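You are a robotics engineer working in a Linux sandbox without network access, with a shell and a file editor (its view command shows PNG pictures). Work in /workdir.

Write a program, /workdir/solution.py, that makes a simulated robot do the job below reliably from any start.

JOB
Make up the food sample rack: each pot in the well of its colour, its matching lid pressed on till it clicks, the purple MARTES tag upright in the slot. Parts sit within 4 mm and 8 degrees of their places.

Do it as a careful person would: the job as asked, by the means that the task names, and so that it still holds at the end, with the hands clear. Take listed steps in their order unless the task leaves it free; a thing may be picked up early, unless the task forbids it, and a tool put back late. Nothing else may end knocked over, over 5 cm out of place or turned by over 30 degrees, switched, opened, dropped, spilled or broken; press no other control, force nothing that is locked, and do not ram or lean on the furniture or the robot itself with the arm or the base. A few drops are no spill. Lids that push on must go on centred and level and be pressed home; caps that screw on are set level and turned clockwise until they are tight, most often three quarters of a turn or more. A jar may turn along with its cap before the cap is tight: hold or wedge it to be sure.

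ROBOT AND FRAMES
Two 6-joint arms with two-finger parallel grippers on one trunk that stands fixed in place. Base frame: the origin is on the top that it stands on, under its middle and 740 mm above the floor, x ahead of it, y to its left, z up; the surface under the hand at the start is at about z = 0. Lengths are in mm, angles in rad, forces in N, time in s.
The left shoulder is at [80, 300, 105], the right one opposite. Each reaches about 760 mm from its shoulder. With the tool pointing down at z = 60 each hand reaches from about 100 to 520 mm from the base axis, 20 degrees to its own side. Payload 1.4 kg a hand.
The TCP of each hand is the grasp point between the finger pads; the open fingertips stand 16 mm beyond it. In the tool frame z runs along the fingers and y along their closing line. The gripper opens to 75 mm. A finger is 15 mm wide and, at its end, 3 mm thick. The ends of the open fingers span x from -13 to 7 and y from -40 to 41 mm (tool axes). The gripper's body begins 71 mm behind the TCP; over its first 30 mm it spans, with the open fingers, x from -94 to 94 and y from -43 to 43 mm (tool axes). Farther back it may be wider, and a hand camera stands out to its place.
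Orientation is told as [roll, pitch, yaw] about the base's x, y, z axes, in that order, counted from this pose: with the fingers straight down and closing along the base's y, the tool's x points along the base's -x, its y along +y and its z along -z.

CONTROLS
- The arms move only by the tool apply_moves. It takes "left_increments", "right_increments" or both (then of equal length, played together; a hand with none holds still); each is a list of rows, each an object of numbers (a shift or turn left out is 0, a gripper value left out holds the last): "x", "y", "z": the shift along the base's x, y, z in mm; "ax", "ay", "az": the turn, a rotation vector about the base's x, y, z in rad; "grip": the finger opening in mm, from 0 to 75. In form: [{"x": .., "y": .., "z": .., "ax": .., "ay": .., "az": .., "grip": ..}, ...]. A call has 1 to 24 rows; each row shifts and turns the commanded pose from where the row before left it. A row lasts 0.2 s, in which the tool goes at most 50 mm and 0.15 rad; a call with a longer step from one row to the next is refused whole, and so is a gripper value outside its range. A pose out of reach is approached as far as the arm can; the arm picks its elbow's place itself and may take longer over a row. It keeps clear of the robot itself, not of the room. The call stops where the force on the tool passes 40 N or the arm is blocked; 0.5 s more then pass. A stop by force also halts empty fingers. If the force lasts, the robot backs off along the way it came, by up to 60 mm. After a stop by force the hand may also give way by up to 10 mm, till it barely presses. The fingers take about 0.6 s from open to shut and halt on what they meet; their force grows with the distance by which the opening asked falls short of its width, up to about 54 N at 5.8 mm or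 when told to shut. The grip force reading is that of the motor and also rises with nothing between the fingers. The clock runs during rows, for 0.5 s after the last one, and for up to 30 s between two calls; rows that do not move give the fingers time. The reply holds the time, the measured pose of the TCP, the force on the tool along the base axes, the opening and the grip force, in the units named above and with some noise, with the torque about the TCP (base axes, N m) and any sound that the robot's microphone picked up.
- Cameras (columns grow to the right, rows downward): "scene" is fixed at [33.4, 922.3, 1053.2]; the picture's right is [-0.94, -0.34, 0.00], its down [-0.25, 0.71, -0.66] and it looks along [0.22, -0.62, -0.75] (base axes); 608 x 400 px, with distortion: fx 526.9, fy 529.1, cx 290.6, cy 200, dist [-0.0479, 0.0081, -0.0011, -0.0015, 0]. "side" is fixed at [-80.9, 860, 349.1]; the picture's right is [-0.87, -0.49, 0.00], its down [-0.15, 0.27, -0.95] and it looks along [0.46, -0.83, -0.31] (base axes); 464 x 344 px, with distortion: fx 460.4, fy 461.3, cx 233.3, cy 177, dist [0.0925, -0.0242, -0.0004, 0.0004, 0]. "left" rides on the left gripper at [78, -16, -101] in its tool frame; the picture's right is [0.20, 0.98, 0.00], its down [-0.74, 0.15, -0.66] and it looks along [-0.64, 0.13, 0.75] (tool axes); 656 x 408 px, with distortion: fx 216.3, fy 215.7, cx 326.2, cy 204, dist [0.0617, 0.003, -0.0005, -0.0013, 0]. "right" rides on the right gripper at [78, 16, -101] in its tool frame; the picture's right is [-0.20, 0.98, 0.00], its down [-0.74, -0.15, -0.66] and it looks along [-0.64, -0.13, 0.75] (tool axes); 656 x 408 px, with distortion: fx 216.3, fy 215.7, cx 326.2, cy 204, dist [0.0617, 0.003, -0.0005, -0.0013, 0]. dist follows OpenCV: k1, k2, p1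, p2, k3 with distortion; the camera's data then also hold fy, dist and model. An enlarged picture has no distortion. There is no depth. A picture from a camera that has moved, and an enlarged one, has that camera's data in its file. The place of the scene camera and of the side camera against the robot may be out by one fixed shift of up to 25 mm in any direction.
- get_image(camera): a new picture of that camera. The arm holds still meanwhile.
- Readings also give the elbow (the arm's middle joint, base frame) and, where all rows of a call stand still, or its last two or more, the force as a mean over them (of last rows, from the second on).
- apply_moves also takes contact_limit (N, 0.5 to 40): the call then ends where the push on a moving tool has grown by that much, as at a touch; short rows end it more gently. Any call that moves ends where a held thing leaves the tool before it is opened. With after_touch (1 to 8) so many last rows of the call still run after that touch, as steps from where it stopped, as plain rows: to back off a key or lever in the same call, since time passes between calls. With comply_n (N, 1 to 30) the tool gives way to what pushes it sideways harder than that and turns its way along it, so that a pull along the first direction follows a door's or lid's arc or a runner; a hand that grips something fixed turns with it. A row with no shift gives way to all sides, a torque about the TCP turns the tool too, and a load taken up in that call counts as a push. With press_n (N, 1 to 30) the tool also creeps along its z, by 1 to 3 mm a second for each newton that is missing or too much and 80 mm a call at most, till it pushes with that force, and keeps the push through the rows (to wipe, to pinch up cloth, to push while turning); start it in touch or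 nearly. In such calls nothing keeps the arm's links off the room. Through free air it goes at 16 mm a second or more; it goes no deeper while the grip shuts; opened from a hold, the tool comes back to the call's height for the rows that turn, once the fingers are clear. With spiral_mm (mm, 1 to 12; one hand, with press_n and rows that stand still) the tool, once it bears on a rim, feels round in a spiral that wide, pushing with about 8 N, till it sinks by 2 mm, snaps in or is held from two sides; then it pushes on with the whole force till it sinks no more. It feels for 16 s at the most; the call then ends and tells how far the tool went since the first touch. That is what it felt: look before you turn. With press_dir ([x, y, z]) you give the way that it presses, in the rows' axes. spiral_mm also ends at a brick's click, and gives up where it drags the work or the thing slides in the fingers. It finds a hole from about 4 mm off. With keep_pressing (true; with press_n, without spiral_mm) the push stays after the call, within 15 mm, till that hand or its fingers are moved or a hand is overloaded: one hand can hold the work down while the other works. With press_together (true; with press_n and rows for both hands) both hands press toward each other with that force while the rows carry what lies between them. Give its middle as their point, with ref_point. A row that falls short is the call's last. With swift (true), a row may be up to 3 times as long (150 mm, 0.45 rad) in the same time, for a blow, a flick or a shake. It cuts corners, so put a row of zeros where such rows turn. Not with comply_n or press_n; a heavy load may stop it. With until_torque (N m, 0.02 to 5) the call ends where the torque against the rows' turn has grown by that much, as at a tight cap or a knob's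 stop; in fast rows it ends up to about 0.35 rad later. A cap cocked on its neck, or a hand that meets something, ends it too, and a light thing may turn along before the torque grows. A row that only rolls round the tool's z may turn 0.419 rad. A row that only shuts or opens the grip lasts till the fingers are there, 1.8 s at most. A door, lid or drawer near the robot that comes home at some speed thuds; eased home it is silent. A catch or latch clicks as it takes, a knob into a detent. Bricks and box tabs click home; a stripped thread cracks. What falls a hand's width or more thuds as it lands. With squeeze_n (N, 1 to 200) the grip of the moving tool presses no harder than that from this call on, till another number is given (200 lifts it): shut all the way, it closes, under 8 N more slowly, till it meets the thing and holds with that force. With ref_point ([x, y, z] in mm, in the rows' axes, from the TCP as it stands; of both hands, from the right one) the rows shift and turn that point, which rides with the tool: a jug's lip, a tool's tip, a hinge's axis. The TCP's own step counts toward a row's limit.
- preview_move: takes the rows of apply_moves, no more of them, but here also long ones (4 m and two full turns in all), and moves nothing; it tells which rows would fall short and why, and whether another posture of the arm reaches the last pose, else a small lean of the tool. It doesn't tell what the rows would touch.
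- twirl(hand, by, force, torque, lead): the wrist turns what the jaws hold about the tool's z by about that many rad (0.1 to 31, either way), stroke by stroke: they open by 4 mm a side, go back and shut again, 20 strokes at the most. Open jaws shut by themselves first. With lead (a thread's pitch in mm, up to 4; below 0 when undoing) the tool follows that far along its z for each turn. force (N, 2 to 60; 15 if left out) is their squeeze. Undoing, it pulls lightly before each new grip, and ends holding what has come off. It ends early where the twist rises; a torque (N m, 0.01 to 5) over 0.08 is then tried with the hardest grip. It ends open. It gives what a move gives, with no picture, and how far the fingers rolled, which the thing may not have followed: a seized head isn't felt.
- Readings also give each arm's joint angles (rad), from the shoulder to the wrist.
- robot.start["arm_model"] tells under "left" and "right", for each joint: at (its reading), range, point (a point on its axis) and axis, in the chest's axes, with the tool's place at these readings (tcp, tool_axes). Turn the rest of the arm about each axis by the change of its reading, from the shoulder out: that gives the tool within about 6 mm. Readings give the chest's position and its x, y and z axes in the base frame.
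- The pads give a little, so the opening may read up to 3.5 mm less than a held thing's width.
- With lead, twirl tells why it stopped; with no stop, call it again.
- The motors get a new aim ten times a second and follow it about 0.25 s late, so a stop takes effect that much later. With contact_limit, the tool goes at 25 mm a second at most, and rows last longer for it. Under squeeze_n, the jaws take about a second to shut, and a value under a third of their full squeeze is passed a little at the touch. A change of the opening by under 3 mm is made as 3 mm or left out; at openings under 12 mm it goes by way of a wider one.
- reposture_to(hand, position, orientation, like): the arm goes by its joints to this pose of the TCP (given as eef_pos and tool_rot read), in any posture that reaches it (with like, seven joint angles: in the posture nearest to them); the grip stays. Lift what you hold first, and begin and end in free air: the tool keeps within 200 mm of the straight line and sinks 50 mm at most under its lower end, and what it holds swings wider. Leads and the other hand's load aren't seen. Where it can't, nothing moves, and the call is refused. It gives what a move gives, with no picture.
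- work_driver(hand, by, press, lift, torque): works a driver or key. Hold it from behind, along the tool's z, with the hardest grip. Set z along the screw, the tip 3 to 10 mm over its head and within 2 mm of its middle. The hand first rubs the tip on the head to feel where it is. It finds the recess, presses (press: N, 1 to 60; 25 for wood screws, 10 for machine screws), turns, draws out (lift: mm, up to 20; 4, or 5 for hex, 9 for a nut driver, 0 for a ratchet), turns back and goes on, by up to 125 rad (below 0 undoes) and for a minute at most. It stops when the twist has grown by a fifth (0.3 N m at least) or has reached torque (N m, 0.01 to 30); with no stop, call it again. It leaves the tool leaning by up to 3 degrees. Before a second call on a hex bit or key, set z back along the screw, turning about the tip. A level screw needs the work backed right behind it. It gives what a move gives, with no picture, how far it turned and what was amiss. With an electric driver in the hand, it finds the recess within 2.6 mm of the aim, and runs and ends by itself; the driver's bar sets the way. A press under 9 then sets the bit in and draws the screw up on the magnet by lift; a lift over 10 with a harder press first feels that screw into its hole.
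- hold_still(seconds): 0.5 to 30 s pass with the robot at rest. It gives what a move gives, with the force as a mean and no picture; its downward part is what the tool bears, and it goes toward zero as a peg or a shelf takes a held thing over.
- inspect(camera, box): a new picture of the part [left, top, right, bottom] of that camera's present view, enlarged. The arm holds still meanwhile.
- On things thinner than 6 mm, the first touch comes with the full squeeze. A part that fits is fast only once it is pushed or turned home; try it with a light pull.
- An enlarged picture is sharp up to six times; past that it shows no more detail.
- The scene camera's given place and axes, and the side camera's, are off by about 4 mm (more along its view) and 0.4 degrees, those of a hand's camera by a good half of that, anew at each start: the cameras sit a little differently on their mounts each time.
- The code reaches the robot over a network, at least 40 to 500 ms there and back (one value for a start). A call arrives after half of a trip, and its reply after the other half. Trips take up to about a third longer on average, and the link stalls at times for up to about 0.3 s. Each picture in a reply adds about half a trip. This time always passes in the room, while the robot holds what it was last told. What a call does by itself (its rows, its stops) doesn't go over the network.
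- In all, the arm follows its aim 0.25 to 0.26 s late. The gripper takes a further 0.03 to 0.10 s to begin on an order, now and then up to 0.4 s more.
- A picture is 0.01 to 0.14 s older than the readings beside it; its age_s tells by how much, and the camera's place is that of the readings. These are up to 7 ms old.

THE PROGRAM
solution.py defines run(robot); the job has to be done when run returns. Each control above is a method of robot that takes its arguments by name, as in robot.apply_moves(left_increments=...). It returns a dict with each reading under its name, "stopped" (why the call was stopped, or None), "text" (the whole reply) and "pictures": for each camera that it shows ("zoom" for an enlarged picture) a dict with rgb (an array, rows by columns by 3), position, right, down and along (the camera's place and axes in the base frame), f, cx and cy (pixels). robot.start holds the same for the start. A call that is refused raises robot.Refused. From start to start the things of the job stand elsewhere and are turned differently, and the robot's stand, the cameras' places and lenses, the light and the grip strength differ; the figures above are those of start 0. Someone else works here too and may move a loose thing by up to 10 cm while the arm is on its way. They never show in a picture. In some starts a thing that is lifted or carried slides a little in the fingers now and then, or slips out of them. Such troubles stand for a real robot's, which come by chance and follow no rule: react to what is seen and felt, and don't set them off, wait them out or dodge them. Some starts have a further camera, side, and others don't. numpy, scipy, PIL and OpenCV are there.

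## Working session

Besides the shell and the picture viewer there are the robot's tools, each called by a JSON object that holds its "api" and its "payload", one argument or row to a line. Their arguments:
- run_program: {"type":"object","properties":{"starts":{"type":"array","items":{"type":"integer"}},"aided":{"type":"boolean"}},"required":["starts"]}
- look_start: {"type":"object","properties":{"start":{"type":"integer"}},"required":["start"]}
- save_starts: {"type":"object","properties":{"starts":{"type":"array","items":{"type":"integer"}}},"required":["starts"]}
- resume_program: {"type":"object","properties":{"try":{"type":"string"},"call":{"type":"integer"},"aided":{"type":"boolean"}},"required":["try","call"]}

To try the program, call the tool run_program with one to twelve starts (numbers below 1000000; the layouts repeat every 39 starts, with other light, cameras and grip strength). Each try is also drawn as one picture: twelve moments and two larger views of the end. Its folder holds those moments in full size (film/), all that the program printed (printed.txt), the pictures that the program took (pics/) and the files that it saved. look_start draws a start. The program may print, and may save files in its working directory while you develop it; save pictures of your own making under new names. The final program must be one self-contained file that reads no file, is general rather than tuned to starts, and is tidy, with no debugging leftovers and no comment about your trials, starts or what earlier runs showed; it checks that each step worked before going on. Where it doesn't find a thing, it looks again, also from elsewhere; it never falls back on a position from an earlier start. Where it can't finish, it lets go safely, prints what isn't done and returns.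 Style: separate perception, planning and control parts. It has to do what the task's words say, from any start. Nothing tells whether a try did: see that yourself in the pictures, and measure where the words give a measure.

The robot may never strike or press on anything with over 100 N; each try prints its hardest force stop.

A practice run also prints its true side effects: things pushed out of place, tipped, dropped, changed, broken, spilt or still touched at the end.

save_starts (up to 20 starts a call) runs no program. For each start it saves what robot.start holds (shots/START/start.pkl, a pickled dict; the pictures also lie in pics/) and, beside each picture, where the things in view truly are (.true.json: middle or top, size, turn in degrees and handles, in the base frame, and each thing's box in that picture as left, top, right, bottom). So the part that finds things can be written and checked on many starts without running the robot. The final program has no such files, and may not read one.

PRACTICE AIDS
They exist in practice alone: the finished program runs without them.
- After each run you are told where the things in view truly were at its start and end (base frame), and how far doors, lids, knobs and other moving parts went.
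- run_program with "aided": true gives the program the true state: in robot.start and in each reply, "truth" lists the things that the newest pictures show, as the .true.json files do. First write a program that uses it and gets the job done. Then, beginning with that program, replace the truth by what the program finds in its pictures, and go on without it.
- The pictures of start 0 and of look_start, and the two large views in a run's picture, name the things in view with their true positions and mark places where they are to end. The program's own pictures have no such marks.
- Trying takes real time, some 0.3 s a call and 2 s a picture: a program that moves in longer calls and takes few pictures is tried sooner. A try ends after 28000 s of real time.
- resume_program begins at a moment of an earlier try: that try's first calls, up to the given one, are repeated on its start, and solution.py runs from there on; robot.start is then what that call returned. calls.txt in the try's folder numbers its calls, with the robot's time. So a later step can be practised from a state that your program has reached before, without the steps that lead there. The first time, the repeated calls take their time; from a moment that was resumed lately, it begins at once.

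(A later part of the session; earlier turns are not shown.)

```bash
cd /workdir && cat src/c_plan.py src/d_control.py
```

```text
# ======================================================================================================
# Planning
# ======================================================================================================

TILTS = np.radians([-8, 0, 8, 15, 22, 29, 36])
YAWS = np.radians(np.arange(-105, 106, 15))
WIDTH = {"pot": 2 * POT_RADIUS, "lid": 2 * LID_RADIUS, "tag": 2 * TAG_HALF[1]}
RELEASE_GAP = 12.
CARRY_HEIGHT = 82.
TRAVEL_HEIGHT = 116.
EASY_RADIUS = 320.

# Joint angles in degrees, the same for both arms. The lookouts cover the table, and differ enough
# to tell the arm's errors apart.
PARKING = (-60, -15, 105, 67, 90, 0)
LOOKOUTS = [(20, -25, 115, 65, 65, -60), (30, -20, 120, 65, 115, -85), (50, 15, 80, 75, 100, 60),
            (45, -5, 105, 80, 65, 50), (5, 5, 90, 80, 115, 75), (-10, -5, 100, 70, 115, 90),
            (-40, -10, 90, 70, 60, 100), (-40, -25, 115, 70, 90, 35)]

# held: the part's pose in the tool's frame. start and end: its poses, with the yaws that suit the hand.
Plan = namedtuple("Plan", "side held start end")


def station(side, degrees):
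    return forward(side, np.radians(degrees))[0]


def upright(origin, yaw):
    return frame(origin, turn(yaw * Z))


def hold(kind, tilt):
    """A part's pose in the frame of a tool that leans by tilt. A lid is taken with the tips just off the table."""
    pinch, height = {"pot": ((-2, 0, 5), 46), "tag": ((-2, 0, 5), 40),
                     "lid": ((-1, 0, 10), 3 + 6 * np.cos(tilt) + 8 * np.sin(abs(tilt)))}[kind]
    return frame(pinch) @ inverse(frame(height * Z, turn(-tilt * Y) @ TOOL_DOWN))


def turned_like(kind, pose, like):
    """The pose of a part, turned about its own axis as near to the yaw of like as its shape allows."""
    yaw = heading(like[:3, 0])
    if kind == "tag":
        yaw += wrapped(2 * (heading(pose[:3, 0]) - yaw)) / 2
    return upright(pose[:3, 3], yaw)


def to_polar(side, pose):
    """Azimuth, radius and height round the arm's foot; yaw against the azimuth, pitch and roll."""
    offset = pose[:3, 3] - FOOT[side]
    angles = Rotation.from_matrix(turn(-heading(offset) * Z) @ pose[:3, :3] @ TOOL_DOWN).as_euler("ZYX")
    return np.r_[heading(offset), np.hypot(*offset[:2]), offset[2], angles]


def from_polar(side, polar):
    azimuth, radius, height, yaw, pitch, roll = polar
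    return frame(FOOT[side] + turn(azimuth * Z) @ [radius, 0, height],
                 turn((azimuth + yaw) * Z) @ turn(pitch * Y) @ turn(roll * X) @ TOOL_DOWN)


def backdrop(point):
    """The unmapped room behind a far thing, where leaflets and boxes may stand."""
    plane = np.array([-1, 0, 0.45, max(point[0], 470) + 50]) / np.hypot(1, 0.45)
    return np.resize(plane, (1, FACES, 4))


def clearance(side, tool, opening, solids):
    balls = hand_balls(side, opening)
    points = mapped(tool, balls[:, :3])
    over_table = (points[:, 2] - balls[:, 3])[balls[:, 3] > 0]
    return min((gaps(solids, points) - balls[:, 3]).min(), over_table.min())


class Planner:
    def __init__(self, perception):
        self.perception = perception

    @property
    def belief(self):
        return self.perception.belief

    def goal(self, part):
        """Where a part belongs."""
        poses = self.belief.poses
        if part.kind == "lid":
            return poses[Thing("pot", part.colour)] @ frame(LID_HOME * Z)
        if part.kind == "pot":
            return poses[RACK] @ frame((*WELLS[part.colour], WELL_FLOOR))
        return poses[RACK] @ upright((*SLOT, RACK_TOP), np.pi / 2)

    def is_home(self, part):
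        needed = [part, RACK] + [Thing("pot", part.colour)] * (part.kind == "lid")
        if part in self.belief.holders or not all(thing in self.belief.poses for thing in needed):
            return False
        offset = inverse(self.goal(part)) @ self.belief.poses[part]
        return np.linalg.norm(offset[:3, 3]) < 3.5 and lean(offset) < 0.1

    def reaches(self, side, tool, margin=0.05):
        """Whether the arm takes up this true pose with a bent elbow and with the hand clear of the arm."""
        errors = self.belief.errors[side]
        joints = backward(side, inverse(base_error(side, errors)) @ tool) - errors[OFFSET]
        if min((joints - JOINT_LOW).min(), (JOINT_HIGH - joints).min()) < margin:
            return False
        tool, (shoulder, elbow, _, _) = forward(side, joints)
        if np.linalg.norm(tool[:2, 3] - FOOT[side][:2]) > 260:
            return True
        balls = hand_balls(side, WIDE_OPEN)
        points = mapped(tool, balls[:, :3])
        for start, end, radius in ((FOOT[side], FOOT[side] + SHOULDER_UP * Z, 68), (shoulder, elbow, 48)):
            along = np.clip((points - start) @ (end - start) / ((end - start) @ (end - start)), 0, 1)
            if (np.linalg.norm(points - start - np.outer(along, end - start), axis=1) - balls[:, 3]).min() < radius:
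                return False
        return True

    def within_reach(self, side, tool, farthest=100):
        """The pose, drawn toward a radius that suits the arm as far as it has to be; None if that doesn't help."""
        polar = to_polar(side, tool)
        for shift in np.sign(EASY_RADIUS - polar[1]) * np.arange(0, farthest, 4):
            tool = from_polar(side, polar + [0, shift, 0, 0, 0, 0])
            if self.reaches(side, tool, 0.03):
                return tool
        return None

    def near_to(self, side, tool):
        drawn = self.within_reach(side, tool)
        return tool if drawn is None else drawn

    def route(self, side, start, end, height, stride):
        """Poses that go up to the height, round the arm's foot, and down to the end."""
        corners = np.array([to_polar(side, pose) for pose in (start, start, end, end)])
        corners[1:3, 2] = np.maximum(corners[1:3, 2], height)
        poses = []
        for a, b in itertools.pairwise(corners):
            change = b - a
            length = np.linalg.norm([change[0] * max(a[1], b[1]), *change[1:3]])
            swing = max(np.linalg.norm([change[0] + change[3], *change[4:]]), abs(change[3]))
            count = int(np.ceil(max(length, 300 * swing) / stride - 0.01))
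            poses += [self.near_to(side, from_polar(side, a + change * (i + 1) / count)) for i in range(count)]
        return poses[:-1] + [end]

    def stances(self, side, part, pose, held, opening):
        """The ways to hold a part at this pose and to rise from there, as (cost, pose with its yaw), best first."""
        solids = np.concatenate([self.belief.solids(but=[part]), backdrop(pose[:3, 3])])
        azimuth, rise = heading(pose[:3, 3] - FOOT[side]), max(CARRY_HEIGHT - pose[2, 3], 30)
        yaws = wrapped(heading(pose[:3, 0]) + np.array([0, np.pi]) - azimuth) if part.kind == "tag" else YAWS
        found = []
        for yaw in yaws:
            stance = upright(pose[:3, 3], azimuth + yaw)
            tool = stance @ inverse(held)
            if not (self.reaches(side, tool) and self.reaches(side, raised(tool, 28), 0.03)):
                continue
            above = self.within_reach(side, raised(tool, rise), 45)
            if above is None:
                continue
            gap = min(clearance(side, step, opening, solids) for step in (tool, raised(tool, 28), above))
            if gap > 2:
                drawn_in = np.linalg.norm(above[:2, 3] - tool[:2, 3])
                found.append((0.3 * yaw ** 2 + 0.012 * max(16 - gap, 0) ** 2 + 0.05 * drawn_in, stance))
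        return sorted(found, key=lambda option: option[0])

    def endings(self, side, part, pose, held):
        return self.stances(side, part, pose, held, WIDTH[part.kind] + RELEASE_GAP)

    def moves(self, part, start, end):
        """Plans that take a part from one pose to another in one grip, best first."""
        options = []
        for side, tilt in itertools.product(SIDES, TILTS):
            held = hold(part.kind, tilt)
            starts = self.stances(side, part, start, held, WIDE_OPEN)[:3]
            ends = self.endings(side, part, end, held)[:2] if starts else []
            reach = max(np.linalg.norm(pose[:2, 3] - FOOT[side][:2]) for pose in (start, end))
            for (start_cost, first), (end_cost, last) in itertools.product(starts, ends):
                cost = start_cost + end_cost + 3 * (tilt - 0.15) ** 2 + reach / 400
                options.append((cost, Plan(side, held, first, last)))
        return [plan for _, plan in sorted(options, key=lambda option: option[0])]

    def free_spots(self, part, near):
        """Clear places on the table, those that are roomy and close to all of the points first."""
        spots = np.array([(x, y, 0) for x in range(130, 451, 20) for y in range(-460, 461, 20)], float)
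        room = gaps(self.belief.solids(but=[part]), spots + 5 * Z)
        way = np.max([np.linalg.norm(spots - point, axis=1) for point in near], 0)
        order = np.argsort(way - 3 * np.minimum(room, 80))
        return [frame(spot) for spot in spots[order][room[order] > 45][:12]]

    def plans(self, part):
        """Plans for a part: straight to its goal, else to a spot from which a new grip gets it there."""
        start, goal = self.belief.poses[part], self.goal(part)
        yield from self.moves(part, start, goal)[:10]
        if part.kind != "tag":
            for spot in self.free_spots(part, [start[:3, 3], *FOOT.values()]):
                if np.linalg.norm(spot[:3, 3] - start[:3, 3]) > 40 and self.moves(part, spot, goal):
                    yield from self.moves(part, start, spot)[:3]

    def tour(self, part, plan):
        """The tool's poses all through a plan."""
        pick, put = (pose @ inverse(plan.held) for pose in (plan.start, plan.end))
        return [pick] + self.route(plan.side, pick, put, pick[2, 3] - plan.start[2, 3] + CARRY_HEIGHT, 60)

    def lookouts_for(self, point, mounts):
        """The lookouts of both arms, those that see the point best first."""
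        def off_aim(option):
            camera = station(*option) @ mounts[option[0]]
            seen = mapped(inverse(camera), point)
            return np.linalg.norm(seen) / 400 + np.linalg.norm((unit(seen) - unit([0, -0.45, 1])) * [0.6, 2, 1])
        return sorted(itertools.product(SIDES, LOOKOUTS), key=off_aim)


# ======================================================================================================
# Control
# ======================================================================================================

class Setback(Exception):
    """A step didn't work; the job looks at how things stand and goes on from there."""


def name(thing):
    return f"the {thing.colour} {thing.kind}"


class Driver:
    """Turns read poses into rows for the robot, and keeps its latest readings."""

    MOST_ROWS, LONGEST_SHIFT, LONGEST_TURN = 24, 48., 0.145

    def __init__(self, robot):
        self.robot, self.reply, self.clicks = robot, robot.start, 0
        self.mounts = {side: inverse(self.pose(side)) @ camera_pose(robot.start["pictures"][side]) for side in SIDES}

    def pose(self, side):
        rotation = Rotation.from_euler("xyz", self.reply[f"{side}_tool_rot"]).as_matrix() @ TOOL_DOWN
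        return frame(self.reply[f"{side}_eef_pos"], rotation)

    def opening(self, side):
        return self.reply[f"{side}_grip_width"]

    def push(self, side):
        """The force with which the tool bears down."""
        return self.reply[f"{side}_ft_force"][2]

    def view(self, side):
        return View(side, self.robot.get_image(camera=side)["pictures"][side], self.mounts[side], self.opening(side))

    @staticmethod
    def row(step):
        return dict(zip(("x", "y", "z", "ax", "ay", "az"), map(float, step)))

    def steps(self, side, poses):
        """From the tool's pose through the poses, each kept within the joints' ranges."""
        poses = [forward(side, np.clip(backward(side, pose), JOINT_LOW, JOINT_HIGH - 0.02))[0] for pose in poses]
        return [np.r_[b[:3, 3] - a[:3, 3], turn_vector(b[:3, :3] @ a[:3, :3].T)]
                for a, b in itertools.pairwise([self.pose(side), *poses])]

    def send(self, side, rows, **options):
        for first in range(0, len(rows), self.MOST_ROWS):
            self.reply = self.robot.apply_moves(**{f"{side}_increments": rows[first:first + self.MOST_ROWS]}, **options)
            self.clicks += any(sound in str(self.reply.get("heard")) for sound in ("snap", "click"))
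            if self.reply["stopped"]:
                raise Setback(self.reply["stopped"])

    def follow(self, side, poses, stride=LONGEST_SHIFT, **options):
        rows = []
        for step in self.steps(side, poses):
            count = int(max(np.linalg.norm(step[:3]) / stride, np.linalg.norm(step[3:]) / self.LONGEST_TURN)) + 1
            rows += [self.row(step / count)] * count
        self.send(side, rows + [{}], **options)

    def settle(self, side, pose, sideways, upward):
        """Makes up for what the soft joints fall short of a pose, down to these tolerances."""
        for _ in range(5):
            step, = self.steps(side, [pose])
            if np.hypot(*step[:2]) < sideways and abs(step[2]) < upward and np.linalg.norm(step[3:]) < sideways / 40:
                return
            self.send(side, [self.row(0.8 * step / max(np.linalg.norm(step[:3]) / 10, np.linalg.norm(step[3:]) / 0.1, 1))])

    def lower(self, side, by, stride, **options):
        count = int(abs(by) / stride) + 1
        self.send(side, [{"z": -float(by) / count}] * count + [{}], **options)

    def grip(self, side, opening, **options):
        self.send(side, [{"grip": float(opening)}, {}], **options)

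    def allows(self, side, poses):
        """Whether the robot finds that the arm can go through these poses."""
        picked = np.unique(np.linspace(0, len(poses) - 1, self.MOST_ROWS).round().astype(int))
        rows = [self.row(step) for step in self.steps(side, [poses[i] for i in picked])]
        return not self.robot.preview_move(**{f"{side}_increments": rows}).get(f"{side} hand would fall short")


class Hand:
    """The skills of one arm, in true poses."""

    SQUEEZE = {"pot": 30, "lid": 35, "tag": 25}
    GRIP_HEIGHT = {"pot": 46, "lid": 8, "tag": 40}
    DEPTH = {"pot": RACK_TOP - WELL_FLOOR, "lid": POT_HEIGHT - LID_HOME, "tag": SLOT_DEPTH}
    HARDEST_PRESS = 35.

    def __init__(self, side, driver, perception, planner):
        self.side, self.driver, self.perception, self.planner = side, driver, perception, planner
        self.parked = False

    @property
    def belief(self):
        return self.perception.belief

    @property
    def pose(self):
        return true_pose(self.side, self.belief.errors[self.side], self.driver.pose(self.side))

    def read(self, pose):
        return read_pose(self.side, self.belief.errors[self.side], pose)

    def look(self):
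        return self.perception.observe(self.driver.view(self.side))

    def travel(self, end, height=TRAVEL_HEIGHT, stride=42.):
        self.parked = False
        route = self.planner.route(self.side, self.pose, end, height, stride)
        self.driver.follow(self.side, [self.read(pose) for pose in route])

    def go(self, pose, stride=20., tolerances=None):
        """A straight move, made up to the tolerances if there are any."""
        read = self.read(pose)
        self.driver.follow(self.side, [read], stride)
        if tolerances:
            self.driver.settle(self.side, read, *tolerances)

    def rise(self, by):
        self.go(self.planner.near_to(self.side, raised(self.pose, by)))

    def park(self):
        if not self.parked:
            self.travel(station(self.side, PARKING))
            self.parked = True

    def may_do(self, part, plan):
        tour = self.planner.tour(part, plan)
        way = self.planner.route(self.side, self.pose, tour[0], TRAVEL_HEIGHT, 60)
        return self.driver.allows(self.side, [self.read(pose) for pose in way + tour])

    def holds(self, part):
        return abs(self.driver.opening(self.side) + 1 - WIDTH[part.kind]) < 4

    def sight(self, part, plan):
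        """Looks at the part, and gives the tool's pose on it if it's still where the plan has it."""
        if not self.look()[part].confirmed:
            self.belief.forget(part)
            raise Setback(f"{name(part)} isn't where it was")
        pose = turned_like(part.kind, self.belief.poses[part], plan.start)
        if np.linalg.norm(pose[:3, 3] - plan.start[:3, 3]) > 8 or pose[:3, 0] @ plan.start[:3, 0] < 0.98:
            raise Setback(f"{name(part)} has been moved")
        return pose @ inverse(plan.held)

    def pick(self, part, plan):
        tool = plan.start @ inverse(plan.held)
        self.travel(self.planner.near_to(self.side, raised(tool, TRAVEL_HEIGHT - tool[2, 3])))
        self.go(raised(self.sight(part, plan), 28), tolerances=(1.5, 4))
        self.go(self.sight(part, plan), 10, (1, 1.5))
        self.look()
        pose = turned_like(part.kind, self.belief.poses[part], plan.start)
        self.driver.grip(self.side, 0, squeeze_n=self.SQUEEZE[part.kind])
        if not self.holds(part):
            raise Setback(f"the fingers missed {name(part)}")
        held = inverse(self.pose) @ pose
        held[1, 3] -= mapped(held, self.GRIP_HEIGHT[part.kind] * Z)[1]
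        self.belief.put(part, held, GRIPPED, self.side)
        self.look()

    def carry(self, part, end):
        held = self.belief.poses[part]
        above = raised(end, max(CARRY_HEIGHT - end[2, 3], 30)) @ inverse(held)
        height = self.pose[2, 3] + CARRY_HEIGHT - (self.pose @ held)[2, 3]
        self.travel(self.planner.near_to(self.side, above), height, 28.)

    def over(self, part, end, height):
        """The tool's pose that holds the part this high over its end, as the two are now believed to be."""
        if end[2, 3] > 1:
            end = turned_like(part.kind, self.planner.goal(part), end)
        return raised(end, height) @ inverse(self.belief.poses[part])

    def align(self, part, end, height):
        for _ in range(4):
            self.go(self.over(part, end, height), tolerances=(0.6, 2.5))
            self.look()
            if np.linalg.norm(self.over(part, end, height)[:2, 3] - self.pose[:2, 3]) < 0.8:
                return

    def lower_into(self, part, end):
        """Lowers the part from over its end till it rests; tells how high over its end it has come to rest."""
        height = lambda: self.pose[2, 3] - self.over(part, end, 0)[2, 3]
        self.driver.lower(self.side, height() + 3, 4)
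        for _ in range(2):
            if height() < 1.5 or self.driver.push(self.side) > 8:
                break
            self.driver.lower(self.side, 4, 4)
        return height()

    def put(self, part, end):
        self.look()
        for _ in range(3):
            self.align(part, end, self.DEPTH[part.kind] + 5 if end[2, 3] > 1 else 8)
            height = self.lower_into(part, end)
            if height < 3.5:
                break
        else:
            raise Setback(f"{name(part)} doesn't go in")
        pose = self.pose @ self.belief.poses[part]
        rest = upright((*pose[:2, 3], (self.over(part, end, 0) @ self.belief.poses[part])[2, 3]), heading(pose[:3, 0]))
        self.driver.lower(self.side, -2, 4)
        self.driver.grip(self.side, WIDTH[part.kind] + RELEASE_GAP)
        self.belief.put(part, rest, SET_DOWN)
        self.rise(34)

    def press(self, lid):
        """Presses on the lid's middle with the shut fingertips, ever harder till it clicks; tells whether it did."""
        self.driver.grip(self.side, 0, squeeze_n=10)
        tool = self.pose
        on_lid = lambda: frame(mapped(self.belief.poses[lid], LID_HEIGHT * Z), tool[:3, :3]) @ frame((-3, 0, -FINGERTIP))
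        self.go(raised(on_lid(), 8), tolerances=(1.5, 4))
        clicks, depth = self.driver.clicks, 0
        while self.driver.clicks == clicks and self.driver.push(self.side) < self.HARDEST_PRESS and depth < 120:
            self.driver.lower(self.side, 6, 5)
            depth += 6
        self.driver.lower(self.side, -depth - 15, 15)
        self.driver.grip(self.side, WIDE_OPEN)
        return self.driver.clicks > clicks
```

```bash
cd /workdir && cat dev/mk.sh dev/tail.py dev/exp1.py dev/crop.py
```

```text
#!/bin/bash
# mk.sh file... : solution = src + dev tail + given files
cd /workdir; cat src/*.py dev/tail.py "$@" > solution.py; python3 -c "import ast;ast.parse(open('solution.py').read())"


# ---------------- dev only
import sys as _sys, os as _os, pickle as _pk, time as _time
_sys.path.insert(0,'/workdir/dev')
import dbg as _dbg
np.set_printoptions(precision=1,suppress=True,linewidth=200)
class _Self:
    def __getattr__(s,k): return globals()[k]
_P=_Self()
class _Rob:
    def __init__(s,r): s._r=r; s.start=r.start; s.Refused=r.Refused; s.n=0; s.truth=r.start.get('truth')
    def __getattr__(s,k):
        f=getattr(s._r,k)
        def g(**kw):
            o=f(**kw); s.n+=1
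            if o.get('truth'): s.truth=o['truth']
            if k=='apply_moves':
                for h in SIDES:
                    R=kw.get(h+'_increments')
                    if R:
                        d=np.array([[r.get(c,0) for c in'xyz'] for r in R]).sum(0); gr=[r['grip'] for r in R if 'grip' in r]
                        ex={a:b for a,b in o.items() if not a.startswith(('left_','right_','chest')) and 'joints allow' not in a and not a.startswith('stop') and a not in('text','pictures','truth','time','stopped')}
                        print(f"  #{s.n} t{o['time']:.0f} {h[0]} n{len(R)} d{d} {gr or ''} { {a:b for a,b in kw.items() if 'incr' not in a} or ''} -> {np.array(o[h+'_eef_pos'])} F{np.array(o[h+'_ft_force'])} w{o[h+'_grip_width']} g{o[h+'_grasp_force']} {o['stopped'] or ''} {ex or ''}")
            elif k=='preview_move':
                print(f'  #{s.n} preview',[v[:150] for a,v in o.items() if 'short' in a])
            return o
        return g
_obs=Perception.observe; _cnt=[0]; _LOG=[]
def _observe(self,view):
    before=(self.belief.shifted(),); t0=_time.time()
    s=_obs(self,view); i=_cnt[0]; _cnt[0]+=1; b=self.belief
    _os.makedirs('ov',exist_ok=True); cv2.imwrite(f'ov/{i:03d}.jpg',_dbg.draw(_P,view,b,s),[1,88])
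    v=copy.copy(view); v.rgb=v.rgb.astype(np.float16); v.hsv=None
    _pk.dump(dict(view=v.__dict__,belief=(before[0].errors,{tuple(k):x for k,x in before[0].poses.items()},{tuple(k):x for k,x in before[0].holders.items()},before[0].covariance.astype(np.float64))),open(f'ov/{i:03d}.pkl','wb'))
    held=''.join(f" HELD {b.poses[t][:3,3]} {np.degrees(turn_vector((b.frames(view)[0]@b.poses[t])[:3,:3]@turn(-heading((b.frames(view)[0]@b.poses[t])[:3,0])*Z)))[:2]}" for t in b.holders)
    print(f' v{i}',view.side[0],' '.join(f"{t.kind[0]}{t.colour[:2]}:{x.matched*100:.0f}{'' if x.confirmed else '!'}" for t,x in s.items() if x.in_view),held,'play',np.round(np.degrees(b.errors[view.side][PLAY])*100).astype(int))
    return s
Perception.observe=_observe
def _start(robot):
    _sys.stdout=open('log.txt','w',buffering=1); return _Rob(robot)

def run(robot):
    robot=_start(robot)
    d=Driver(robot); per=Perception(); pl=Planner(per); H={s:Hand(s,d,per,pl) for s in SIDES}
    for s in('right','left'):
        for lo in LOOKOUTS:
            H[s].travel(station(s,lo)); H[s].look()
        H[s].park()
    print('missing',[t for t in THINGS if not per.is_sure_of(t)])
    for th in [*POTS,*LIDS,TAG]:
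      for k in range(3):
       try:
        print('=====',th)
        for plan in pl.plans(th):
            h=H[plan.side]
            for o in H.values():
                if o is not h: o.park()
            if h.may_do(th,plan): break
        h.pick(th,plan); h.carry(th,plan.end); h.put(th,plan.end); h.look()
        f=lambda:print('rel goal',(inverse(pl.goal(th))@per.belief.poses[th])[:3,3],np.degrees(lean(per.belief.poses[th])))
        f()
        if th.kind=='lid' and pl.is_home(th): print('PRESS',h.press(th)); h.look(); f()
        d.grip(h.side,75)
        if pl.is_home(th): break
       except Setback as e:
        print('SETBACK',e); d.reply=robot.hold_still(seconds=1); h.look(); print(d.reply['text'][:300])
        if th in per.belief.holders: per.belief.forget(th)
        d.grip(h.side,75); h.rise(50); h.look()
        for o in pl.lookouts_for(per.last_places[th],d.mounts)[:4]:
            if th in per.belief.poses: break
            H['left' if o[0]=='right' else 'right'].park(); H[o[0]].travel(station(*o)); H[o[0]].look()
        if th not in per.belief.poses: break
import sys,cv2,numpy as np
# crop.py run x0 y0 x1 y1 cols idx...
run=sys.argv[1]; x0,y0,x1,y1,cols=map(int,sys.argv[2:7]); a=[]
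for i in sys.argv[7:]:
    im=cv2.imread(f'/workdir/runs/{run}/ov/{int(i):03d}.jpg')[y0:y1,x0:x1].copy(); cv2.putText(im,i,(4,18),0,.6,(255,255,255),2); a.append(im)
while len(a)%cols: a.append(a[0]*0)
im=np.vstack([np.hstack(a[i:i+cols]) for i in range(0,len(a),cols)]); k=min(1,1500/im.shape[1])
cv2.imwrite('/workdir/dev/m1.png',cv2.resize(im,None,fx=k,fy=k,interpolation=cv2.INTER_AREA))
```

{"api": "run_program", "payload": {
  "starts": [1],
  "aided": true
}}

```text
start 1: the program ran to its end; ended at 602 s after 461 calls; force stops 0; side effects: none; picture: runs/012_start1/film.png
truly, at the start (base frame, mm): sample rack middle [356.0, 51.0, 22.0], turned -94.0 degrees; lentil sample middle [432.0, 389.0, 29.0], turned 178.0 degrees; fish sample middle [283.0, 381.0, 29.0], turned 171.0 degrees; meat sample middle [234.0, 251.0, 29.0], turned -14.0 degrees; spinach sample middle [195.0, 26.0, 29.0], turned -161.0 degrees; custard sample middle [596.0, 316.0, 29.0], turned 14.0 degrees; tuesday tag middle [492.0, 25.0, 32.0], turned -88.0 degrees; sample lid middle [201.0, -164.0, 7.0], turned 145.0 degrees; sample lid middle [392.0, -187.0, 7.0], turned -54.0 degrees; sample lid middle [528.0, -253.0, 7.0], turned 123.0 degrees; sample lid middle [261.0, -303.0, 7.0], turned 24.0 degrees; monday tag middle [486.0, 195.0, 32.0], turned -88.0 degrees; thursday tag middle [489.0, 110.0, 32.0], turned -88.0 degrees; tag holder middle [489.0, 110.0, 12.0], turned -88.0 degrees; leaflet middle [667.0, 40.0, 133.0], turned -98.0 degrees; pot box middle [730.0, -480.0, 65.0], turned -98.0 degrees
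truly, at the end (base frame, mm): sample rack middle [356.0, 51.0, 22.0], turned -94.0 degrees; lentil sample middle [402.0, 127.0, 37.0], turned 144.0 degrees; fish sample middle [396.0, 47.0, 37.0], turned 138.0 degrees; meat sample middle [389.0, -31.0, 37.0], turned -58.0 degrees; spinach sample middle [321.0, 133.0, 37.0], turned -132.0 degrees; custard sample middle [315.0, 54.0, 37.0], turned -43.0 degrees; tuesday tag middle [310.0, -26.0, 52.0], turned -94.0 degrees; sample lid middle [402.0, 127.0, 62.0], turned -171.0 degrees; sample lid middle [397.0, 47.0, 63.0], turned 168.0 degrees; sample lid middle [389.0, -31.0, 62.0], turned -33.0 degrees; sample lid middle [320.0, 133.0, 63.0], turned 175.0 degrees; sample lid middle [315.0, 55.0, 63.0], turned 79.0 degrees; thursday tag middle [488.0, 110.0, 32.0], turned -88.0 degrees; tag holder middle [488.0, 110.0, 12.0], turned -88.0 degrees; monday tag middle [486.0, 195.0, 32.0], turned -88.0 degrees; leaflet middle [667.0, 40.0, 133.0], turned -98.0 degrees
```

```bash
cd /workdir && grep -E "=====|SETBACK|PRESS|rel goal|missing|snap|preview" runs/012_start1/log.txt | cut -c1-170
```

```text
missing []
===== Thing(kind='pot', colour='orange')
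  #35 preview []
rel goal [-0.5 -0.4 -0.5] 0.21076969627984538
===== Thing(kind='pot', colour='blue')
  #70 preview []
rel goal [ 0.3 -0.3 -0.1] 0.7540474335367705
===== Thing(kind='pot', colour='red')
  #99 preview []
rel goal [ 0.3 -0.  -0.8] 0.7583225608761781
===== Thing(kind='pot', colour='green')
  #120 preview []
rel goal [-0.9 -0.3 -0.4] 0.3942536354445474
===== Thing(kind='pot', colour='yellow')
  #142 preview []
rel goal [ 0.4 -0.7 -0.5] 0.43158612659139073
===== Thing(kind='lid', colour='orange')
  #172 preview []
rel goal [ 1.  -0.2  0.7] 0.32712960498360083
  #203 t260 l n3 d[ 0.  0. -6.]   -> [404.3 124.8  84.7] F[-1.7  0.7 19.2] w0.0 g23.9  {'heard': 'snap'}
PRESS True
rel goal [ 1.1 -0.3  0.7] 0.70831457254592
===== Thing(kind='lid', colour='blue')
  #209 preview []
SETBACK the blue lid has been moved
===== Thing(kind='lid', colour='blue')
  #220 preview []
rel goal [0.8 0.4 0.5] 0.36496345658878404
  #250 t320 r n3 d[  6.6   6.7 -26.1]   -> [399.1  38.1  88.7] F[1.6 1.9 5.9] w0.0 g41.5  {'heard': 'snap'}
SETBACK stopped in row 3 (right hand): the arm was blocked (hand on something outside); the commanded pose is now the measured one
===== Thing(kind='lid', colour='blue')
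  #274 preview []
rel goal [0.4 0.5 0.4] 0.4447181583384141
PRESS False
rel goal [0.9 0.4 0.4] 0.6152703785039052
===== Thing(kind='lid', colour='red')
  #330 preview []
rel goal [-0.1  0.2  0.5] 0.5130843634606372
  #365 t472 r n3 d[ 0.  0. -6.]   -> [393.2 -37.2  84.8] F[ 0.7  0.2 18.1] w0.0 g32.4  {'heard': 'snap'}
PRESS True
rel goal [-0.2 -0.1  0.4] 0.6106394646783568
===== Thing(kind='lid', colour='green')
  #370 preview []
rel goal [ 0.4 -0.6  0.5] 0.6204936720090198
  #399 t517 r n3 d[ 0.  0. -6.]   -> [326.3 120.4  90.6] F[4.2 8.9 3.4] w0.0 g16.1  {'heard': 'snap'}
PRESS True
rel goal [ 0.2 -0.5  0.6] 0.891661432430178
===== Thing(kind='lid', colour='yellow')
  #404 preview []
rel goal [-0.3  0.9  0.6] 0.21313626278276568
  #431 t560 r n3 d[ 0.  0. -6.]   -> [322.1  48.8  90.6] F[1.7 1.4 2.4] w0.0 g12.9  {'heard': 'snap'}
PRESS True
rel goal [-0.2  0.4  0.9] 0.4154452615764304
===== Thing(kind='tag', colour='purple')
  #437 preview []
rel goal [ 0.4 -0.7 -0.6] 0.4749191260354119
```

View /workdir/runs/012_start1/film.png

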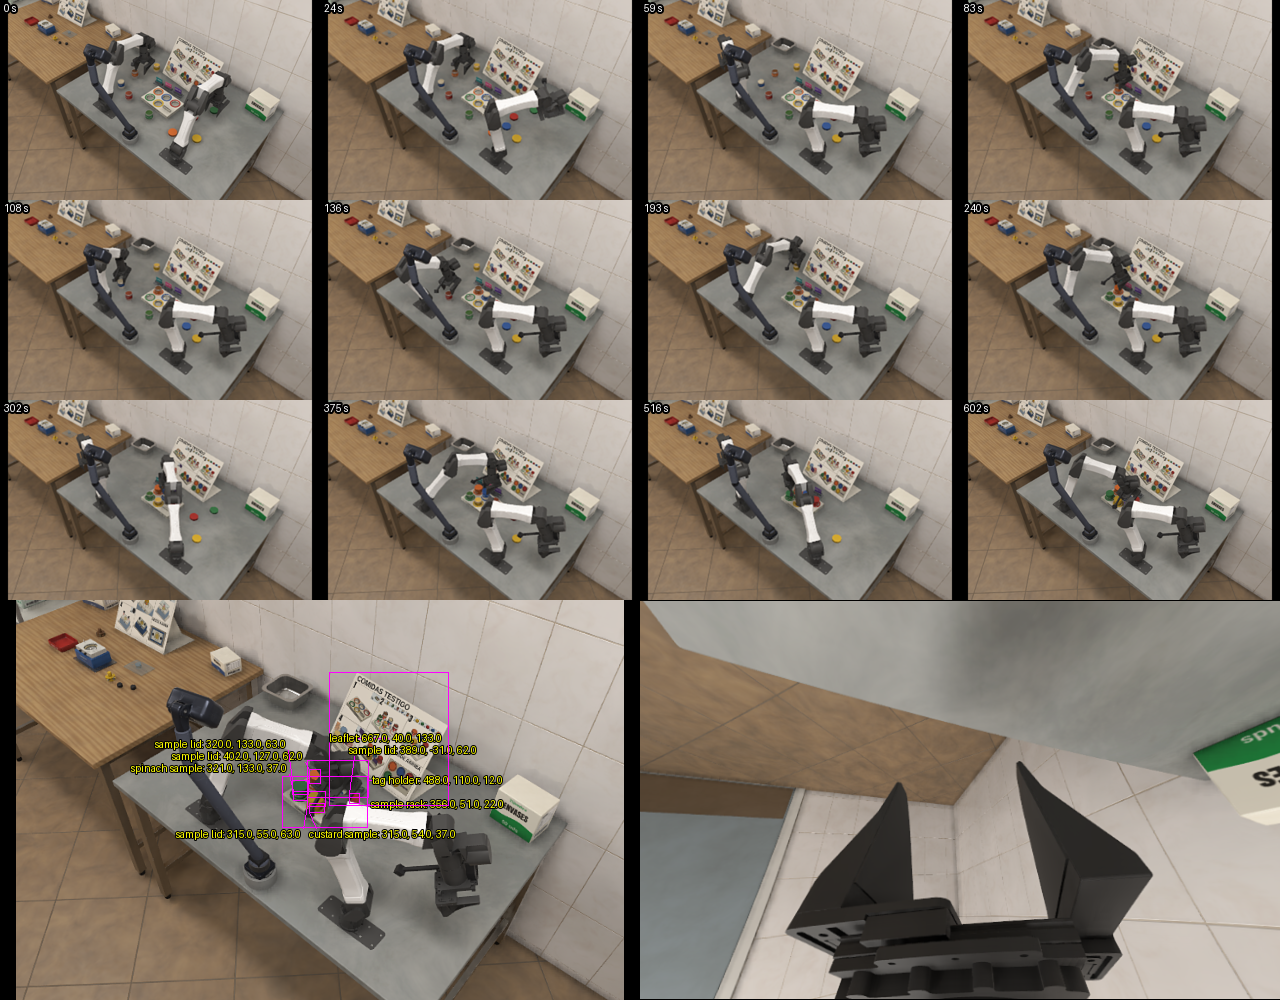

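```bash
cd /workdir && grep -nE "^  #(19[3-9]|20[0-7]|24[4-9]|25[0-3]|39[2-9]|40[0-2]|42[5-9]|43[0-4]) " runs/012_start1/log.txt | cut -c1-200; cat runs/012_start1/printed.txt | head; ls runs/012_start1
```

```text
207:  #194 t248 l n2 d[0 0 0] [0.0] {'squeeze_n': 10} -> [397.1 128.  108. ] F[-0.9  0.5 -1. ] w0.0 g23.8  
208:  #195 t250 l n2 d[  5.1  -0.7 -14.3]   -> [403.2 126.3  95.5] F[-0.4  0.1  0.1] w0.0 g24.1  
209:  #196 t251 l n3 d[ 0.  0. -6.]   -> [403.8 125.5  89.2] F[0.  0.4 0.3] w0.0 g24.5  
210:  #197 t252 l n3 d[ 0.  0. -6.]   -> [403.8 125.2  87.9] F[ 1.9 -1.4  5.6] w0.0 g23.8  
211:  #198 t254 l n3 d[ 0.  0. -6.]   -> [403.8 125.4  87.6] F[ 0.3 -0.1  6.1] w0.0 g23.9  
212:  #199 t255 l n3 d[ 0.  0. -6.]   -> [403.9 125.4  87.1] F[-0.4  1.1  8.3] w0.0 g23.5  
213:  #200 t256 l n3 d[ 0.  0. -6.]   -> [404.2 125.3  86.7] F[ 0.8  0.3 12.6] w0.0 g23.9  
214:  #201 t257 l n3 d[ 0.  0. -6.]   -> [404.1 125.7  86.3] F[-1.1  1.1 13.3] w0.0 g23.5  
215:  #202 t259 l n3 d[ 0.  0. -6.]   -> [404.3 125.3  85.9] F[-1.2  0.6 16.8] w0.0 g23.8  
216:  #203 t260 l n3 d[ 0.  0. -6.]   -> [404.3 124.8  84.7] F[-1.7  0.7 19.2] w0.0 g23.9  {'heard': 'snap'}
217:  #204 t262 l n6 d[ 0.  0. 63.]   -> [402.  125.8 110.6] F[-1.6  1.4 -0.2] w0.0 g24.4  
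218:  #205 t264 l n2 d[0 0 0] [75.0]  -> [402.8 125.8 109.1] F[0.7 0.5 0.4] w74.6 g0.1  
222:  #207 t266 l n2 d[0 0 0] [75.0]  -> [402.8 125.8 109. ] F[ 0.3 -0.5  0.3] w74.6 g0.0  
271:  #244 t310 r n7 d[  0.    0.  -20.1]   -> [397.7  36.5  78.4] F[0.9 2.3 3.3] w54.6 g31.4  
272:  #245 t311 r n2 d[0. 0. 2.]   -> [397.4  36.9  78.5] F[-2.2 -1.9  1.3] w54.6 g31.2  
273:  #246 t312 r n2 d[0 0 0] [67.6]  -> [397.4  36.7  74. ] F[-2.3 -1.7 -0.5] w67.7 g0.1  
274:  #247 t313 r n3 d[-6.  -6.2 33.7]   -> [390.3  29.7 100.9] F[-0.4 -0.2 -0.9] w67.7 g0.0  
277:  #249 t319 r n2 d[0 0 0] [0.0] {'squeeze_n': 10} -> [390.3  29.9 104.1] F[-0.4  0.   0.1] w0.0 g41.7  
278:  #250 t320 r n3 d[  6.6   6.7 -26.1]   -> [399.1  38.1  88.7] F[1.6 1.9 5.9] w0.0 g41.5  {'heard': 'snap'}
279:  #251 t321 r n1 d[-1.6 -1.1 -7.8]   -> [399.2  38.5  88.7] F[0.9 1.5 6.6] w0.0 g41.6  
280:  #252 t322 r n1 d[-1.6 -1.4 -7.7]   -> [399.6  38.2  88.9] F[3.6 4.2 8.7] w0.0 g41.3  
281:  #253 t323 r n1 d[-1.9 -1.2 -7.7]   -> [398.8  38.4  88.1] F[-2.6 -2.3  6.5] w0.0 g41.7  
438:  #392 t506 r n2 d[0 0 0] [67.6]  -> [323.3 118.7  78.7] F[ 0.1  0.  -0.5] w67.8 g0.0  
439:  #393 t507 r n3 d[ 0.1 -0.9 33.9]   -> [323.4 117.  115. ] F[-1.5 -1.9 -0.8] w67.8 g0.1  
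442:  #395 t512 r n2 d[0 0 0] [0.0] {'squeeze_n': 10} -> [323.4 117.4 112.4] F[-0.9 -1.8 -0.9] w0.0 g16.4  
443:  #396 t514 r n2 d[  2.6   3.6 -16.3]   -> [326.1 122.5 100. ] F[-0.3  0.   1.1] w0.0 g15.7  
444:  #397 t515 r n1 d[-0.1 -1.2 -3.1]   -> [324.2 120.7  91.8] F[6.5 9.7 3. ] w0.0 g15.8  
445:  #398 t516 r n1 d[1.4 0.2 3.4]   -> [326.4 121.5  98.8] F[-2.3 -3.9 -1.7] w0.0 g16.2  
446:  #399 t517 r n3 d[ 0.  0. -6.]   -> [326.3 120.4  90.6] F[4.2 8.9 3.4] w0.0 g16.1  {'heard': 'snap'}
447:  #400 t518 r n3 d[ 0.  0. 21.]   -> [326.3 119.9 115. ] F[-0.1 -0.3  0.5] w0.0 g15.7  
448:  #401 t520 r n2 d[0 0 0] [75.0]  -> [326.2 120.  114.1] F[-0.8 -0.8  0.5] w75.0 g0.0  
475:  #425 t550 r n3 d[-2.4 -3.8 33.9]   -> [314.6  39.2 108. ] F[-0.6 -1.1 -0.5] w67.9 g0.0  
478:  #427 t556 r n2 d[0 0 0] [0.0] {'squeeze_n': 10} -> [314.9  40.  110.1] F[-0.3 -0.3 -0.4] w0.0 g12.8  
479:  #428 t557 r n2 d[  5.5   6.5 -12. ]   -> [319.8  44.4  99.4] F[-1.  -1.2 -0.8] w0.0 g13.3  
480:  #429 t558 r n1 d[ 0.5  1.7 -1.1]   -> [320.1  47.9  98.5] F[-6.4 -7.4 -3.6] w0.0 g13.2  
481:  #430 t559 r n3 d[ 0.  0. -6.]   -> [322.5  48.   93.8] F[ 0.4  0.4 -0.1] w0.0 g13.3  
482:  #431 t560 r n3 d[ 0.  0. -6.]   -> [322.1  48.8  90.6] F[1.7 1.4 2.4] w0.0 g12.9  {'heard': 'snap'}
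483:  #432 t562 r n3 d[ 0.  0. 27.]   -> [321.4  47.9 110.5] F[-0.1  0.8 -1.5] w0.0 g12.9  
484:  #433 t563 r n2 d[0 0 0] [75.0]  -> [321.4  48.4 112.2] F[-0.2  0.2 -0.2] w75.0 g0.0  
calls.txt
film
film.png
log.txt
ov
pics
printed.txt
solution.py
```

```bash
cd /workdir && sed -n '/#250 /,/#329 /p' runs/012_start1/log.txt | cut -c1-190
```

```text
  #250 t320 r n3 d[  6.6   6.7 -26.1]   -> [399.1  38.1  88.7] F[1.6 1.9 5.9] w0.0 g41.5  {'heard': 'snap'}
  #251 t321 r n1 d[-1.6 -1.1 -7.8]   -> [399.2  38.5  88.7] F[0.9 1.5 6.6] w0.0 g41.6  
  #252 t322 r n1 d[-1.6 -1.4 -7.7]   -> [399.6  38.2  88.9] F[3.6 4.2 8.7] w0.0 g41.3  
  #253 t323 r n1 d[-1.9 -1.2 -7.7]   -> [398.8  38.4  88.1] F[-2.6 -2.3  6.5] w0.0 g41.7  
  #254 t324 r n1 d[-1.4 -1.4 -7.7]   -> [398.1  37.5  86.2] F[-0.8 -0.7 10.7] w0.0 g41.9  
  #255 t325 r n1 d[-0.9 -0.8 -6.6]   -> [398.9  38.3  87.5] F[-5.  -4.7  9.6] w0.0 g41.2  
  #256 t326 r n3 d[ 0.  0. -6.]   -> [398.7  38.   87.2] F[-4.  -4.1 11. ] w0.0 g41.1  
  #257 t327 r n3 d[ 0.  0. -6.]   -> [398.7  37.8  86.8] F[-1.5 -1.4 16. ] w0.0 g41.5  
  #258 t329 r n3 d[ 0.  0. -6.]   -> [398.5  37.8  86.3] F[-0.8  0.1 18.5] w0.0 g41.6  
  #259 t330 r n3 d[ 0.  0. -6.]   -> [398.5  38.   86. ] F[-1.2 -0.5 20.4] w0.0 g41.0  
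  #260 t331 r n3 d[ 0.  0. -6.]   -> [398.5  38.1  85.8] F[-1.4 -1.3 21.6] w0.0 g41.7  
  #261 t333 r n3 d[ 0.  0. -6.]   -> [397.9  38.3  85.4] F[-1.8 -2.7 24.2] w0.0 g41.8  
  #262 t334 r n3 d[ 0.  0. -6.]   -> [396.6  38.8  83.9] F[-1.4 -2.4 25.5] w0.0 g41.4  
  #263 t335 r n3 d[ 0.  0. -6.]   -> [397.5  37.9  83.5] F[-2.2 -1.4 26.2] w0.0 g41.2  
  #264 t336 r n3 d[ 0.  0. -6.]   -> [397.6  37.8  80.8] F[-4.1 -2.7 27.5] w0.0 g41.0  
  #265 t338 r n3 d[ 0.  0. -6.]   -> [397.7  38.   78.4] F[-3.  -3.4 29.1] w0.0 g41.6  
  #266 t339 r n3 d[ 0.  0. -6.]   -> [397.8  38.2  78. ] F[-4.2 -3.8 30.3] w0.0 g41.5  
  #267 t340 r n3 d[ 0.  0. -6.]   -> [394.4  35.8  89.4] F[ 1.  -1.4  1.8] w0.0 g41.8 stopped in row 3 (right hand): the arm was blocked (hand on something outside); the commanded pose is no
SETBACK stopped in row 3 (right hand): the arm was blocked (hand on something outside); the commanded pose is now the measured one
 v80 r rwh:95 por:71 pbl:5! pre:85 pgr:78 pye:86 lor:75 lbl:47! tpu:98 tte:85  play [-6 -3 -2 -6 -2 -6]
time: 342.0
left_eef_pos: [140.9, 526.9, 183.3]
left_tool_rot: [0.058, -0.402, 1.02]
left_ft_force: [-0.4, 0.4, -1.1]
left_mean force: [0.0, -0.08, -0.27]
left_torque: [-0.02, -0.04, 0.01]
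left_grip_width: 74.6
left_grasp_force: 0.0
left_joint angles: [-1.208, -0.3, 0.0, 1.854, 1.182, 1.555, -0.173]
  #270 t344 r n2 d[0 0 0] [75.0]  -> [396.9  39.5  79.9] F[-1.  -0.4 -0.3] w74.7 g0.0  
  #271 t346 r n4 d[-11.8 -12.   49.5]   -> [385.8  27.2 124.3] F[ 0.1 -0.1  0.2] w74.7 g0.1  
 v81 r rwh:94 por:70 pbl:84 pre:84 pgr:83 pye:78 lor:65 lbl:71 tpu:92 tpi:83 tte:92  play [ 7  2  3  2 -3 -2]
===== Thing(kind='lid', colour='blue')
  #273 t351 r n22 d[-207.2 -518.5   55.1]   -> [ 179.1 -493.3  183. ] F[ 0.9 -1.3  0.5] w74.7 g0.0  
  #274 preview []
  #275 t356 l n20 d[ 254.9 -479.1  -66.6]   -> [391.6  47.5 119. ] F[-5.   4.1 -2.7] w74.6 g0.2  
 v82 l rwh:94 por:100 pbl:87 pre:71 pye:77 lor:71 lbl:67 lre:100 lgr:100 lye:95 tpu:74 tpi:98 tte:96  play [ 1 -2 -2 -1 -4  4]
  #277 t358 l n2 d[  4.3   0.8 -14. ]   -> [396.4  48.7 104.3] F[-0.3 -0.9  0. ] w74.6 g0.0  
 v83 l rwh:95 pbl:87 pre:75 pye:69 lor:75 lbl:71 lre:100 lye:94 tpu:87 tpi:98 tte:92  play [12 -1 -2 -6 -4  2]
  #279 t360 l n4 d[ -0.2   0.2 -27.2]   -> [398.7  49.   76.5] F[1.6 0.1 0.6] w74.6 g0.1  
  #280 t361 l n1 d[-2.  -0.1  0.4]   -> [397.   48.8  74.5] F[ 6.9 -4.6  1.3] w74.6 g0.0  
  #281 t362 l n1 d[-0.7  0.   2. ]   -> [397.   49.3  74.5] F[ 1.9 -0.9  0.2] w74.6 g0.0  
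  #282 t363 l n1 d[-0.7 -0.4  2. ]   -> [396.3  49.7  74.6] F[ 0.2 -0.2 -1.2] w74.6 g0.0  
  #283 t364 l n1 d[-0.1 -0.7  2. ]   -> [396.7  49.8  78. ] F[ 5.1 -5.1  0.9] w74.6 g0.1  
  #284 t364 l n1 d[-0.4 -0.8 -0.8]   -> [395.7  47.6  77.7] F[ 1.6 -1.4  0.7] w74.6 g0.1  
 v84 l rwh:97 por:100 pbl:83 pre:54! pye:82 lor:69 lbl:65 lre:100 lye:90 tpu:89 tpi:92 tte:97  play [-12   3  -1  -9  -4  -3]
  #286 t367 l n2 d[0 0 0] [0.0] {'squeeze_n': 35} -> [395.   48.4  78. ] F[ 0.9 -0.8 -0.7] w55.0 g31.4  
 v85 l rwh:95 por:100 pbl:94 pre:77 pye:78 lor:75 lbl:62 lre:93 lye:95 tpu:88 tpi:92 tte:100  HELD [ 0.1  0.1 20.8] [-1.4 -2. ] play [-1  0  0 -1 -2  3]
  #288 t369 l n5 d[-0.2 -0.1 29.2]   -> [395.6  45.6 108.5] F[-1.4  1.1 -2.1] w55.0 g32.2  
 v86 l rwh:96 por:100 pbl:5! pre:87 pye:46! lor:71 lbl:60 lre:100 lgr:72 tpu:69 tpi:98 tte:90  HELD [ 0.1  0.2 20.8] [-0.4 -1.1] play [15 -2 -1 -2 -5 -4]
  #290 t371 l n2 d[  0.3   3.4 -15.4]   -> [396.8  49.2  94.1] F[ 0.3 -0.4 -1.1] w55.0 g31.4  
  #291 t372 l n1 d[-0.7 -0.2 -0.8]   -> [397.3  47.7  90.3] F[ 8.5 -5.4  1.3] w55.0 g31.2  
  #292 t373 l n1 d[-1.1  1.   2.2]   -> [397.3  48.6  90.7] F[-0.2 -0.8 -2.8] w55.0 g31.3  
  #293 t374 l n1 d[-1.1  0.3  1.9]   -> [396.3  49.   92.5] F[ 4.5 -3.5 -0.8] w55.0 g31.9  
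 v87 l rwh:95 por:100 pbl:30! pre:87 pye:63 lor:73 lbl:56 lre:98 tpu:88 tpi:94 tte:96  HELD [ 0.2  0.2 20.8] [-0.3 -0.8] play [  6   2  -2 -10   3  -3]
  #295 t375 l n2 d[-1.  -0.5  0.8]   -> [393.1  51.1  97. ] F[-2.6  0.7 -2.1] w55.0 g31.5  
  #296 t376 l n1 d[ 1.8 -2.1 -2.9]   -> [395.1  49.5  94.9] F[ 4.7 -5.6  0.8] w55.0 g31.3  
  #297 t377 l n1 d[ 0.2 -0.8 -1.3]   -> [394.9  48.3  94. ] F[-1.5  1.8 -1.6] w55.0 g31.6  
 v88 l rwh:92 por:100 pbl:6! pre:88 pye:68 lor:75 lbl:59 lre:100 tpu:83 tpi:94 tte:96  HELD [ 0.2  0.1 20.9] [-0.2 -0.2] play [ 3  0 -1 -4  5 -3]
  #299 t380 l n6 d[  0.    0.  -19.7]   -> [397.5  46.5  79. ] F[ 2.9 -0.8  2.7] w55.0 g31.2  
  #300 t381 l n3 d[ 0.  0. -4.]   -> [396.9  47.4  78.5] F[ 2.2 -1.2  4.6] w55.0 g31.5  
  #301 t382 l n2 d[0. 0. 2.]   -> [397.1  47.8  78.5] F[-1.6  1.1  1.5] w55.0 g31.3  
  #302 t383 l n2 d[0 0 0] [67.6]  -> [395.4  49.   74.6] F[-1.3  1.4  0.4] w68.0 g0.0  
  #303 t384 l n3 d[ 0.1  0.4 34. ]   -> [393.8  49.6 107.4] F[-0.7  2.  -0.3] w68.0 g0.1  
 v89 l rwh:93 por:100 pbl:86 pre:87 pye:61 lor:73 lbl:77 lre:98 tpu:71 tpi:97 tte:96  play [-13  -3  -1  -2   2  -5]
rel goal [0.4 0.5 0.4] 0.4447181583384141
  #305 t390 l n2 d[0 0 0] [0.0] {'squeeze_n': 10} -> [393.1  48.7 106.6] F[-0.8  1.4 -1.4] w0.0 g30.7  
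  #306 t391 l n2 d[  4.9  -3.  -12.2]   -> [397.8  44.3  96.5] F[-2.7  2.6 -0.5] w0.0 g30.4  
  #307 t393 l n3 d[ 0.  0. -6.]   -> [398.7  44.7  90.9] F[ 0.7 -0.4  0.2] w0.0 g30.1  
  #308 t394 l n3 d[ 0.  0. -6.]   -> [398.4  45.5  87.8] F[ 2.7 -2.4  3.7] w0.0 g29.9  
  #309 t395 l n3 d[ 0.  0. -6.]   -> [398.2  45.2  87.5] F[ 1.4 -1.9  5.9] w0.0 g30.0  
  #310 t396 l n3 d[ 0.  0. -6.]   -> [397.9  44.9  87.1] F[ 2.5 -1.4  7.7] w0.0 g30.6  
  #311 t398 l n3 d[ 0.  0. -6.]   -> [398.   45.3  86.8] F[ 1.8 -2.1  9.8] w0.0 g30.5  
  #312 t399 l n3 d[ 0.  0. -6.]   -> [398.   45.3  86.6] F[ 2.8 -2.  12.5] w0.0 g30.0  
  #313 t400 l n3 d[ 0.  0. -6.]   -> [397.8  45.3  86.4] F[ 2.6 -2.2 13.5] w0.0 g30.0  
  #314 t402 l n3 d[ 0.  0. -6.]   -> [397.9  45.6  86. ] F[ 0.3  0.  14.7] w0.0 g29.7  
  #315 t403 l n3 d[ 0.  0. -6.]   -> [397.9  45.5  85.7] F[ 1.8 -1.1 18.5] w0.0 g31.1  
  #316 t404 l n3 d[ 0.  0. -6.]   -> [397.9  45.6  85.4] F[-0.3  0.4 20.7] w0.0 g30.1  
  #317 t406 l n3 d[ 0.  0. -6.]   -> [397.7  45.6  85.2] F[-0.3  0.5 21.1] w0.0 g30.2  
  #318 t407 l n3 d[ 0.  0. -6.]   -> [397.6  45.6  84.9] F[-0.6  1.2 23.9] w0.0 g30.5  
  #319 t408 l n3 d[ 0.  0. -6.]   -> [397.1  44.4  84.4] F[-2.2  1.1 26.2] w0.0 g29.8  
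  #320 t410 l n3 d[ 0.  0. -6.]   -> [396.7  45.6  82.9] F[-1.8  0.6 27.2] w0.0 g30.5  
  #321 t411 l n3 d[ 0.  0. -6.]   -> [396.3  45.2  80.5] F[-2.3  2.2 28.8] w0.0 g30.8  
  #322 t412 l n3 d[ 0.  0. -6.]   -> [396.3  45.3  78.6] F[-2.1  2.1 30.3] w0.0 g30.2  
  #323 t413 l n3 d[ 0.  0. -6.]   -> [396.7  45.5  78.3] F[-2.6  2.3 32.6] w0.0 g29.9  
  #324 t415 l n3 d[ 0.  0. -6.]   -> [396.5  44.8  77.9] F[-2.8  2.  35.3] w0.0 g30.5  
  #325 t417 l n10 d[  0.   0. 123.]   -> [399.4  45.3 110.9] F[-1.7  1.1 -1.3] w0.0 g30.4  
  #326 t419 l n2 d[0 0 0] [75.0]  -> [400.2  46.4 108.9] F[ 0.2  0.2 -0.2] w75.0 g0.0  
PRESS False
 v90 l rwh:92 por:100 pre:77 pye:50! lor:78 lbl:71 lre:98 tpu:77 tpi:97 tte:96  play [-2 -4  0 -1 -5 -5]
rel goal [0.9 0.4 0.4] 0.6152703785039052
  #328 t421 l n2 d[0 0 0] [75.0]  -> [400.2  46.4 108.9] F[ 0.6 -0.1  0.1] w75.0 g0.0  
===== Thing(kind='lid', colour='red')
  #329 t426 l n21 d[-257.5  480.3   75.6]   -> [139.8 523.4 185.6] F[-0.1  2.   1.1] w75.0 g0.1  
```

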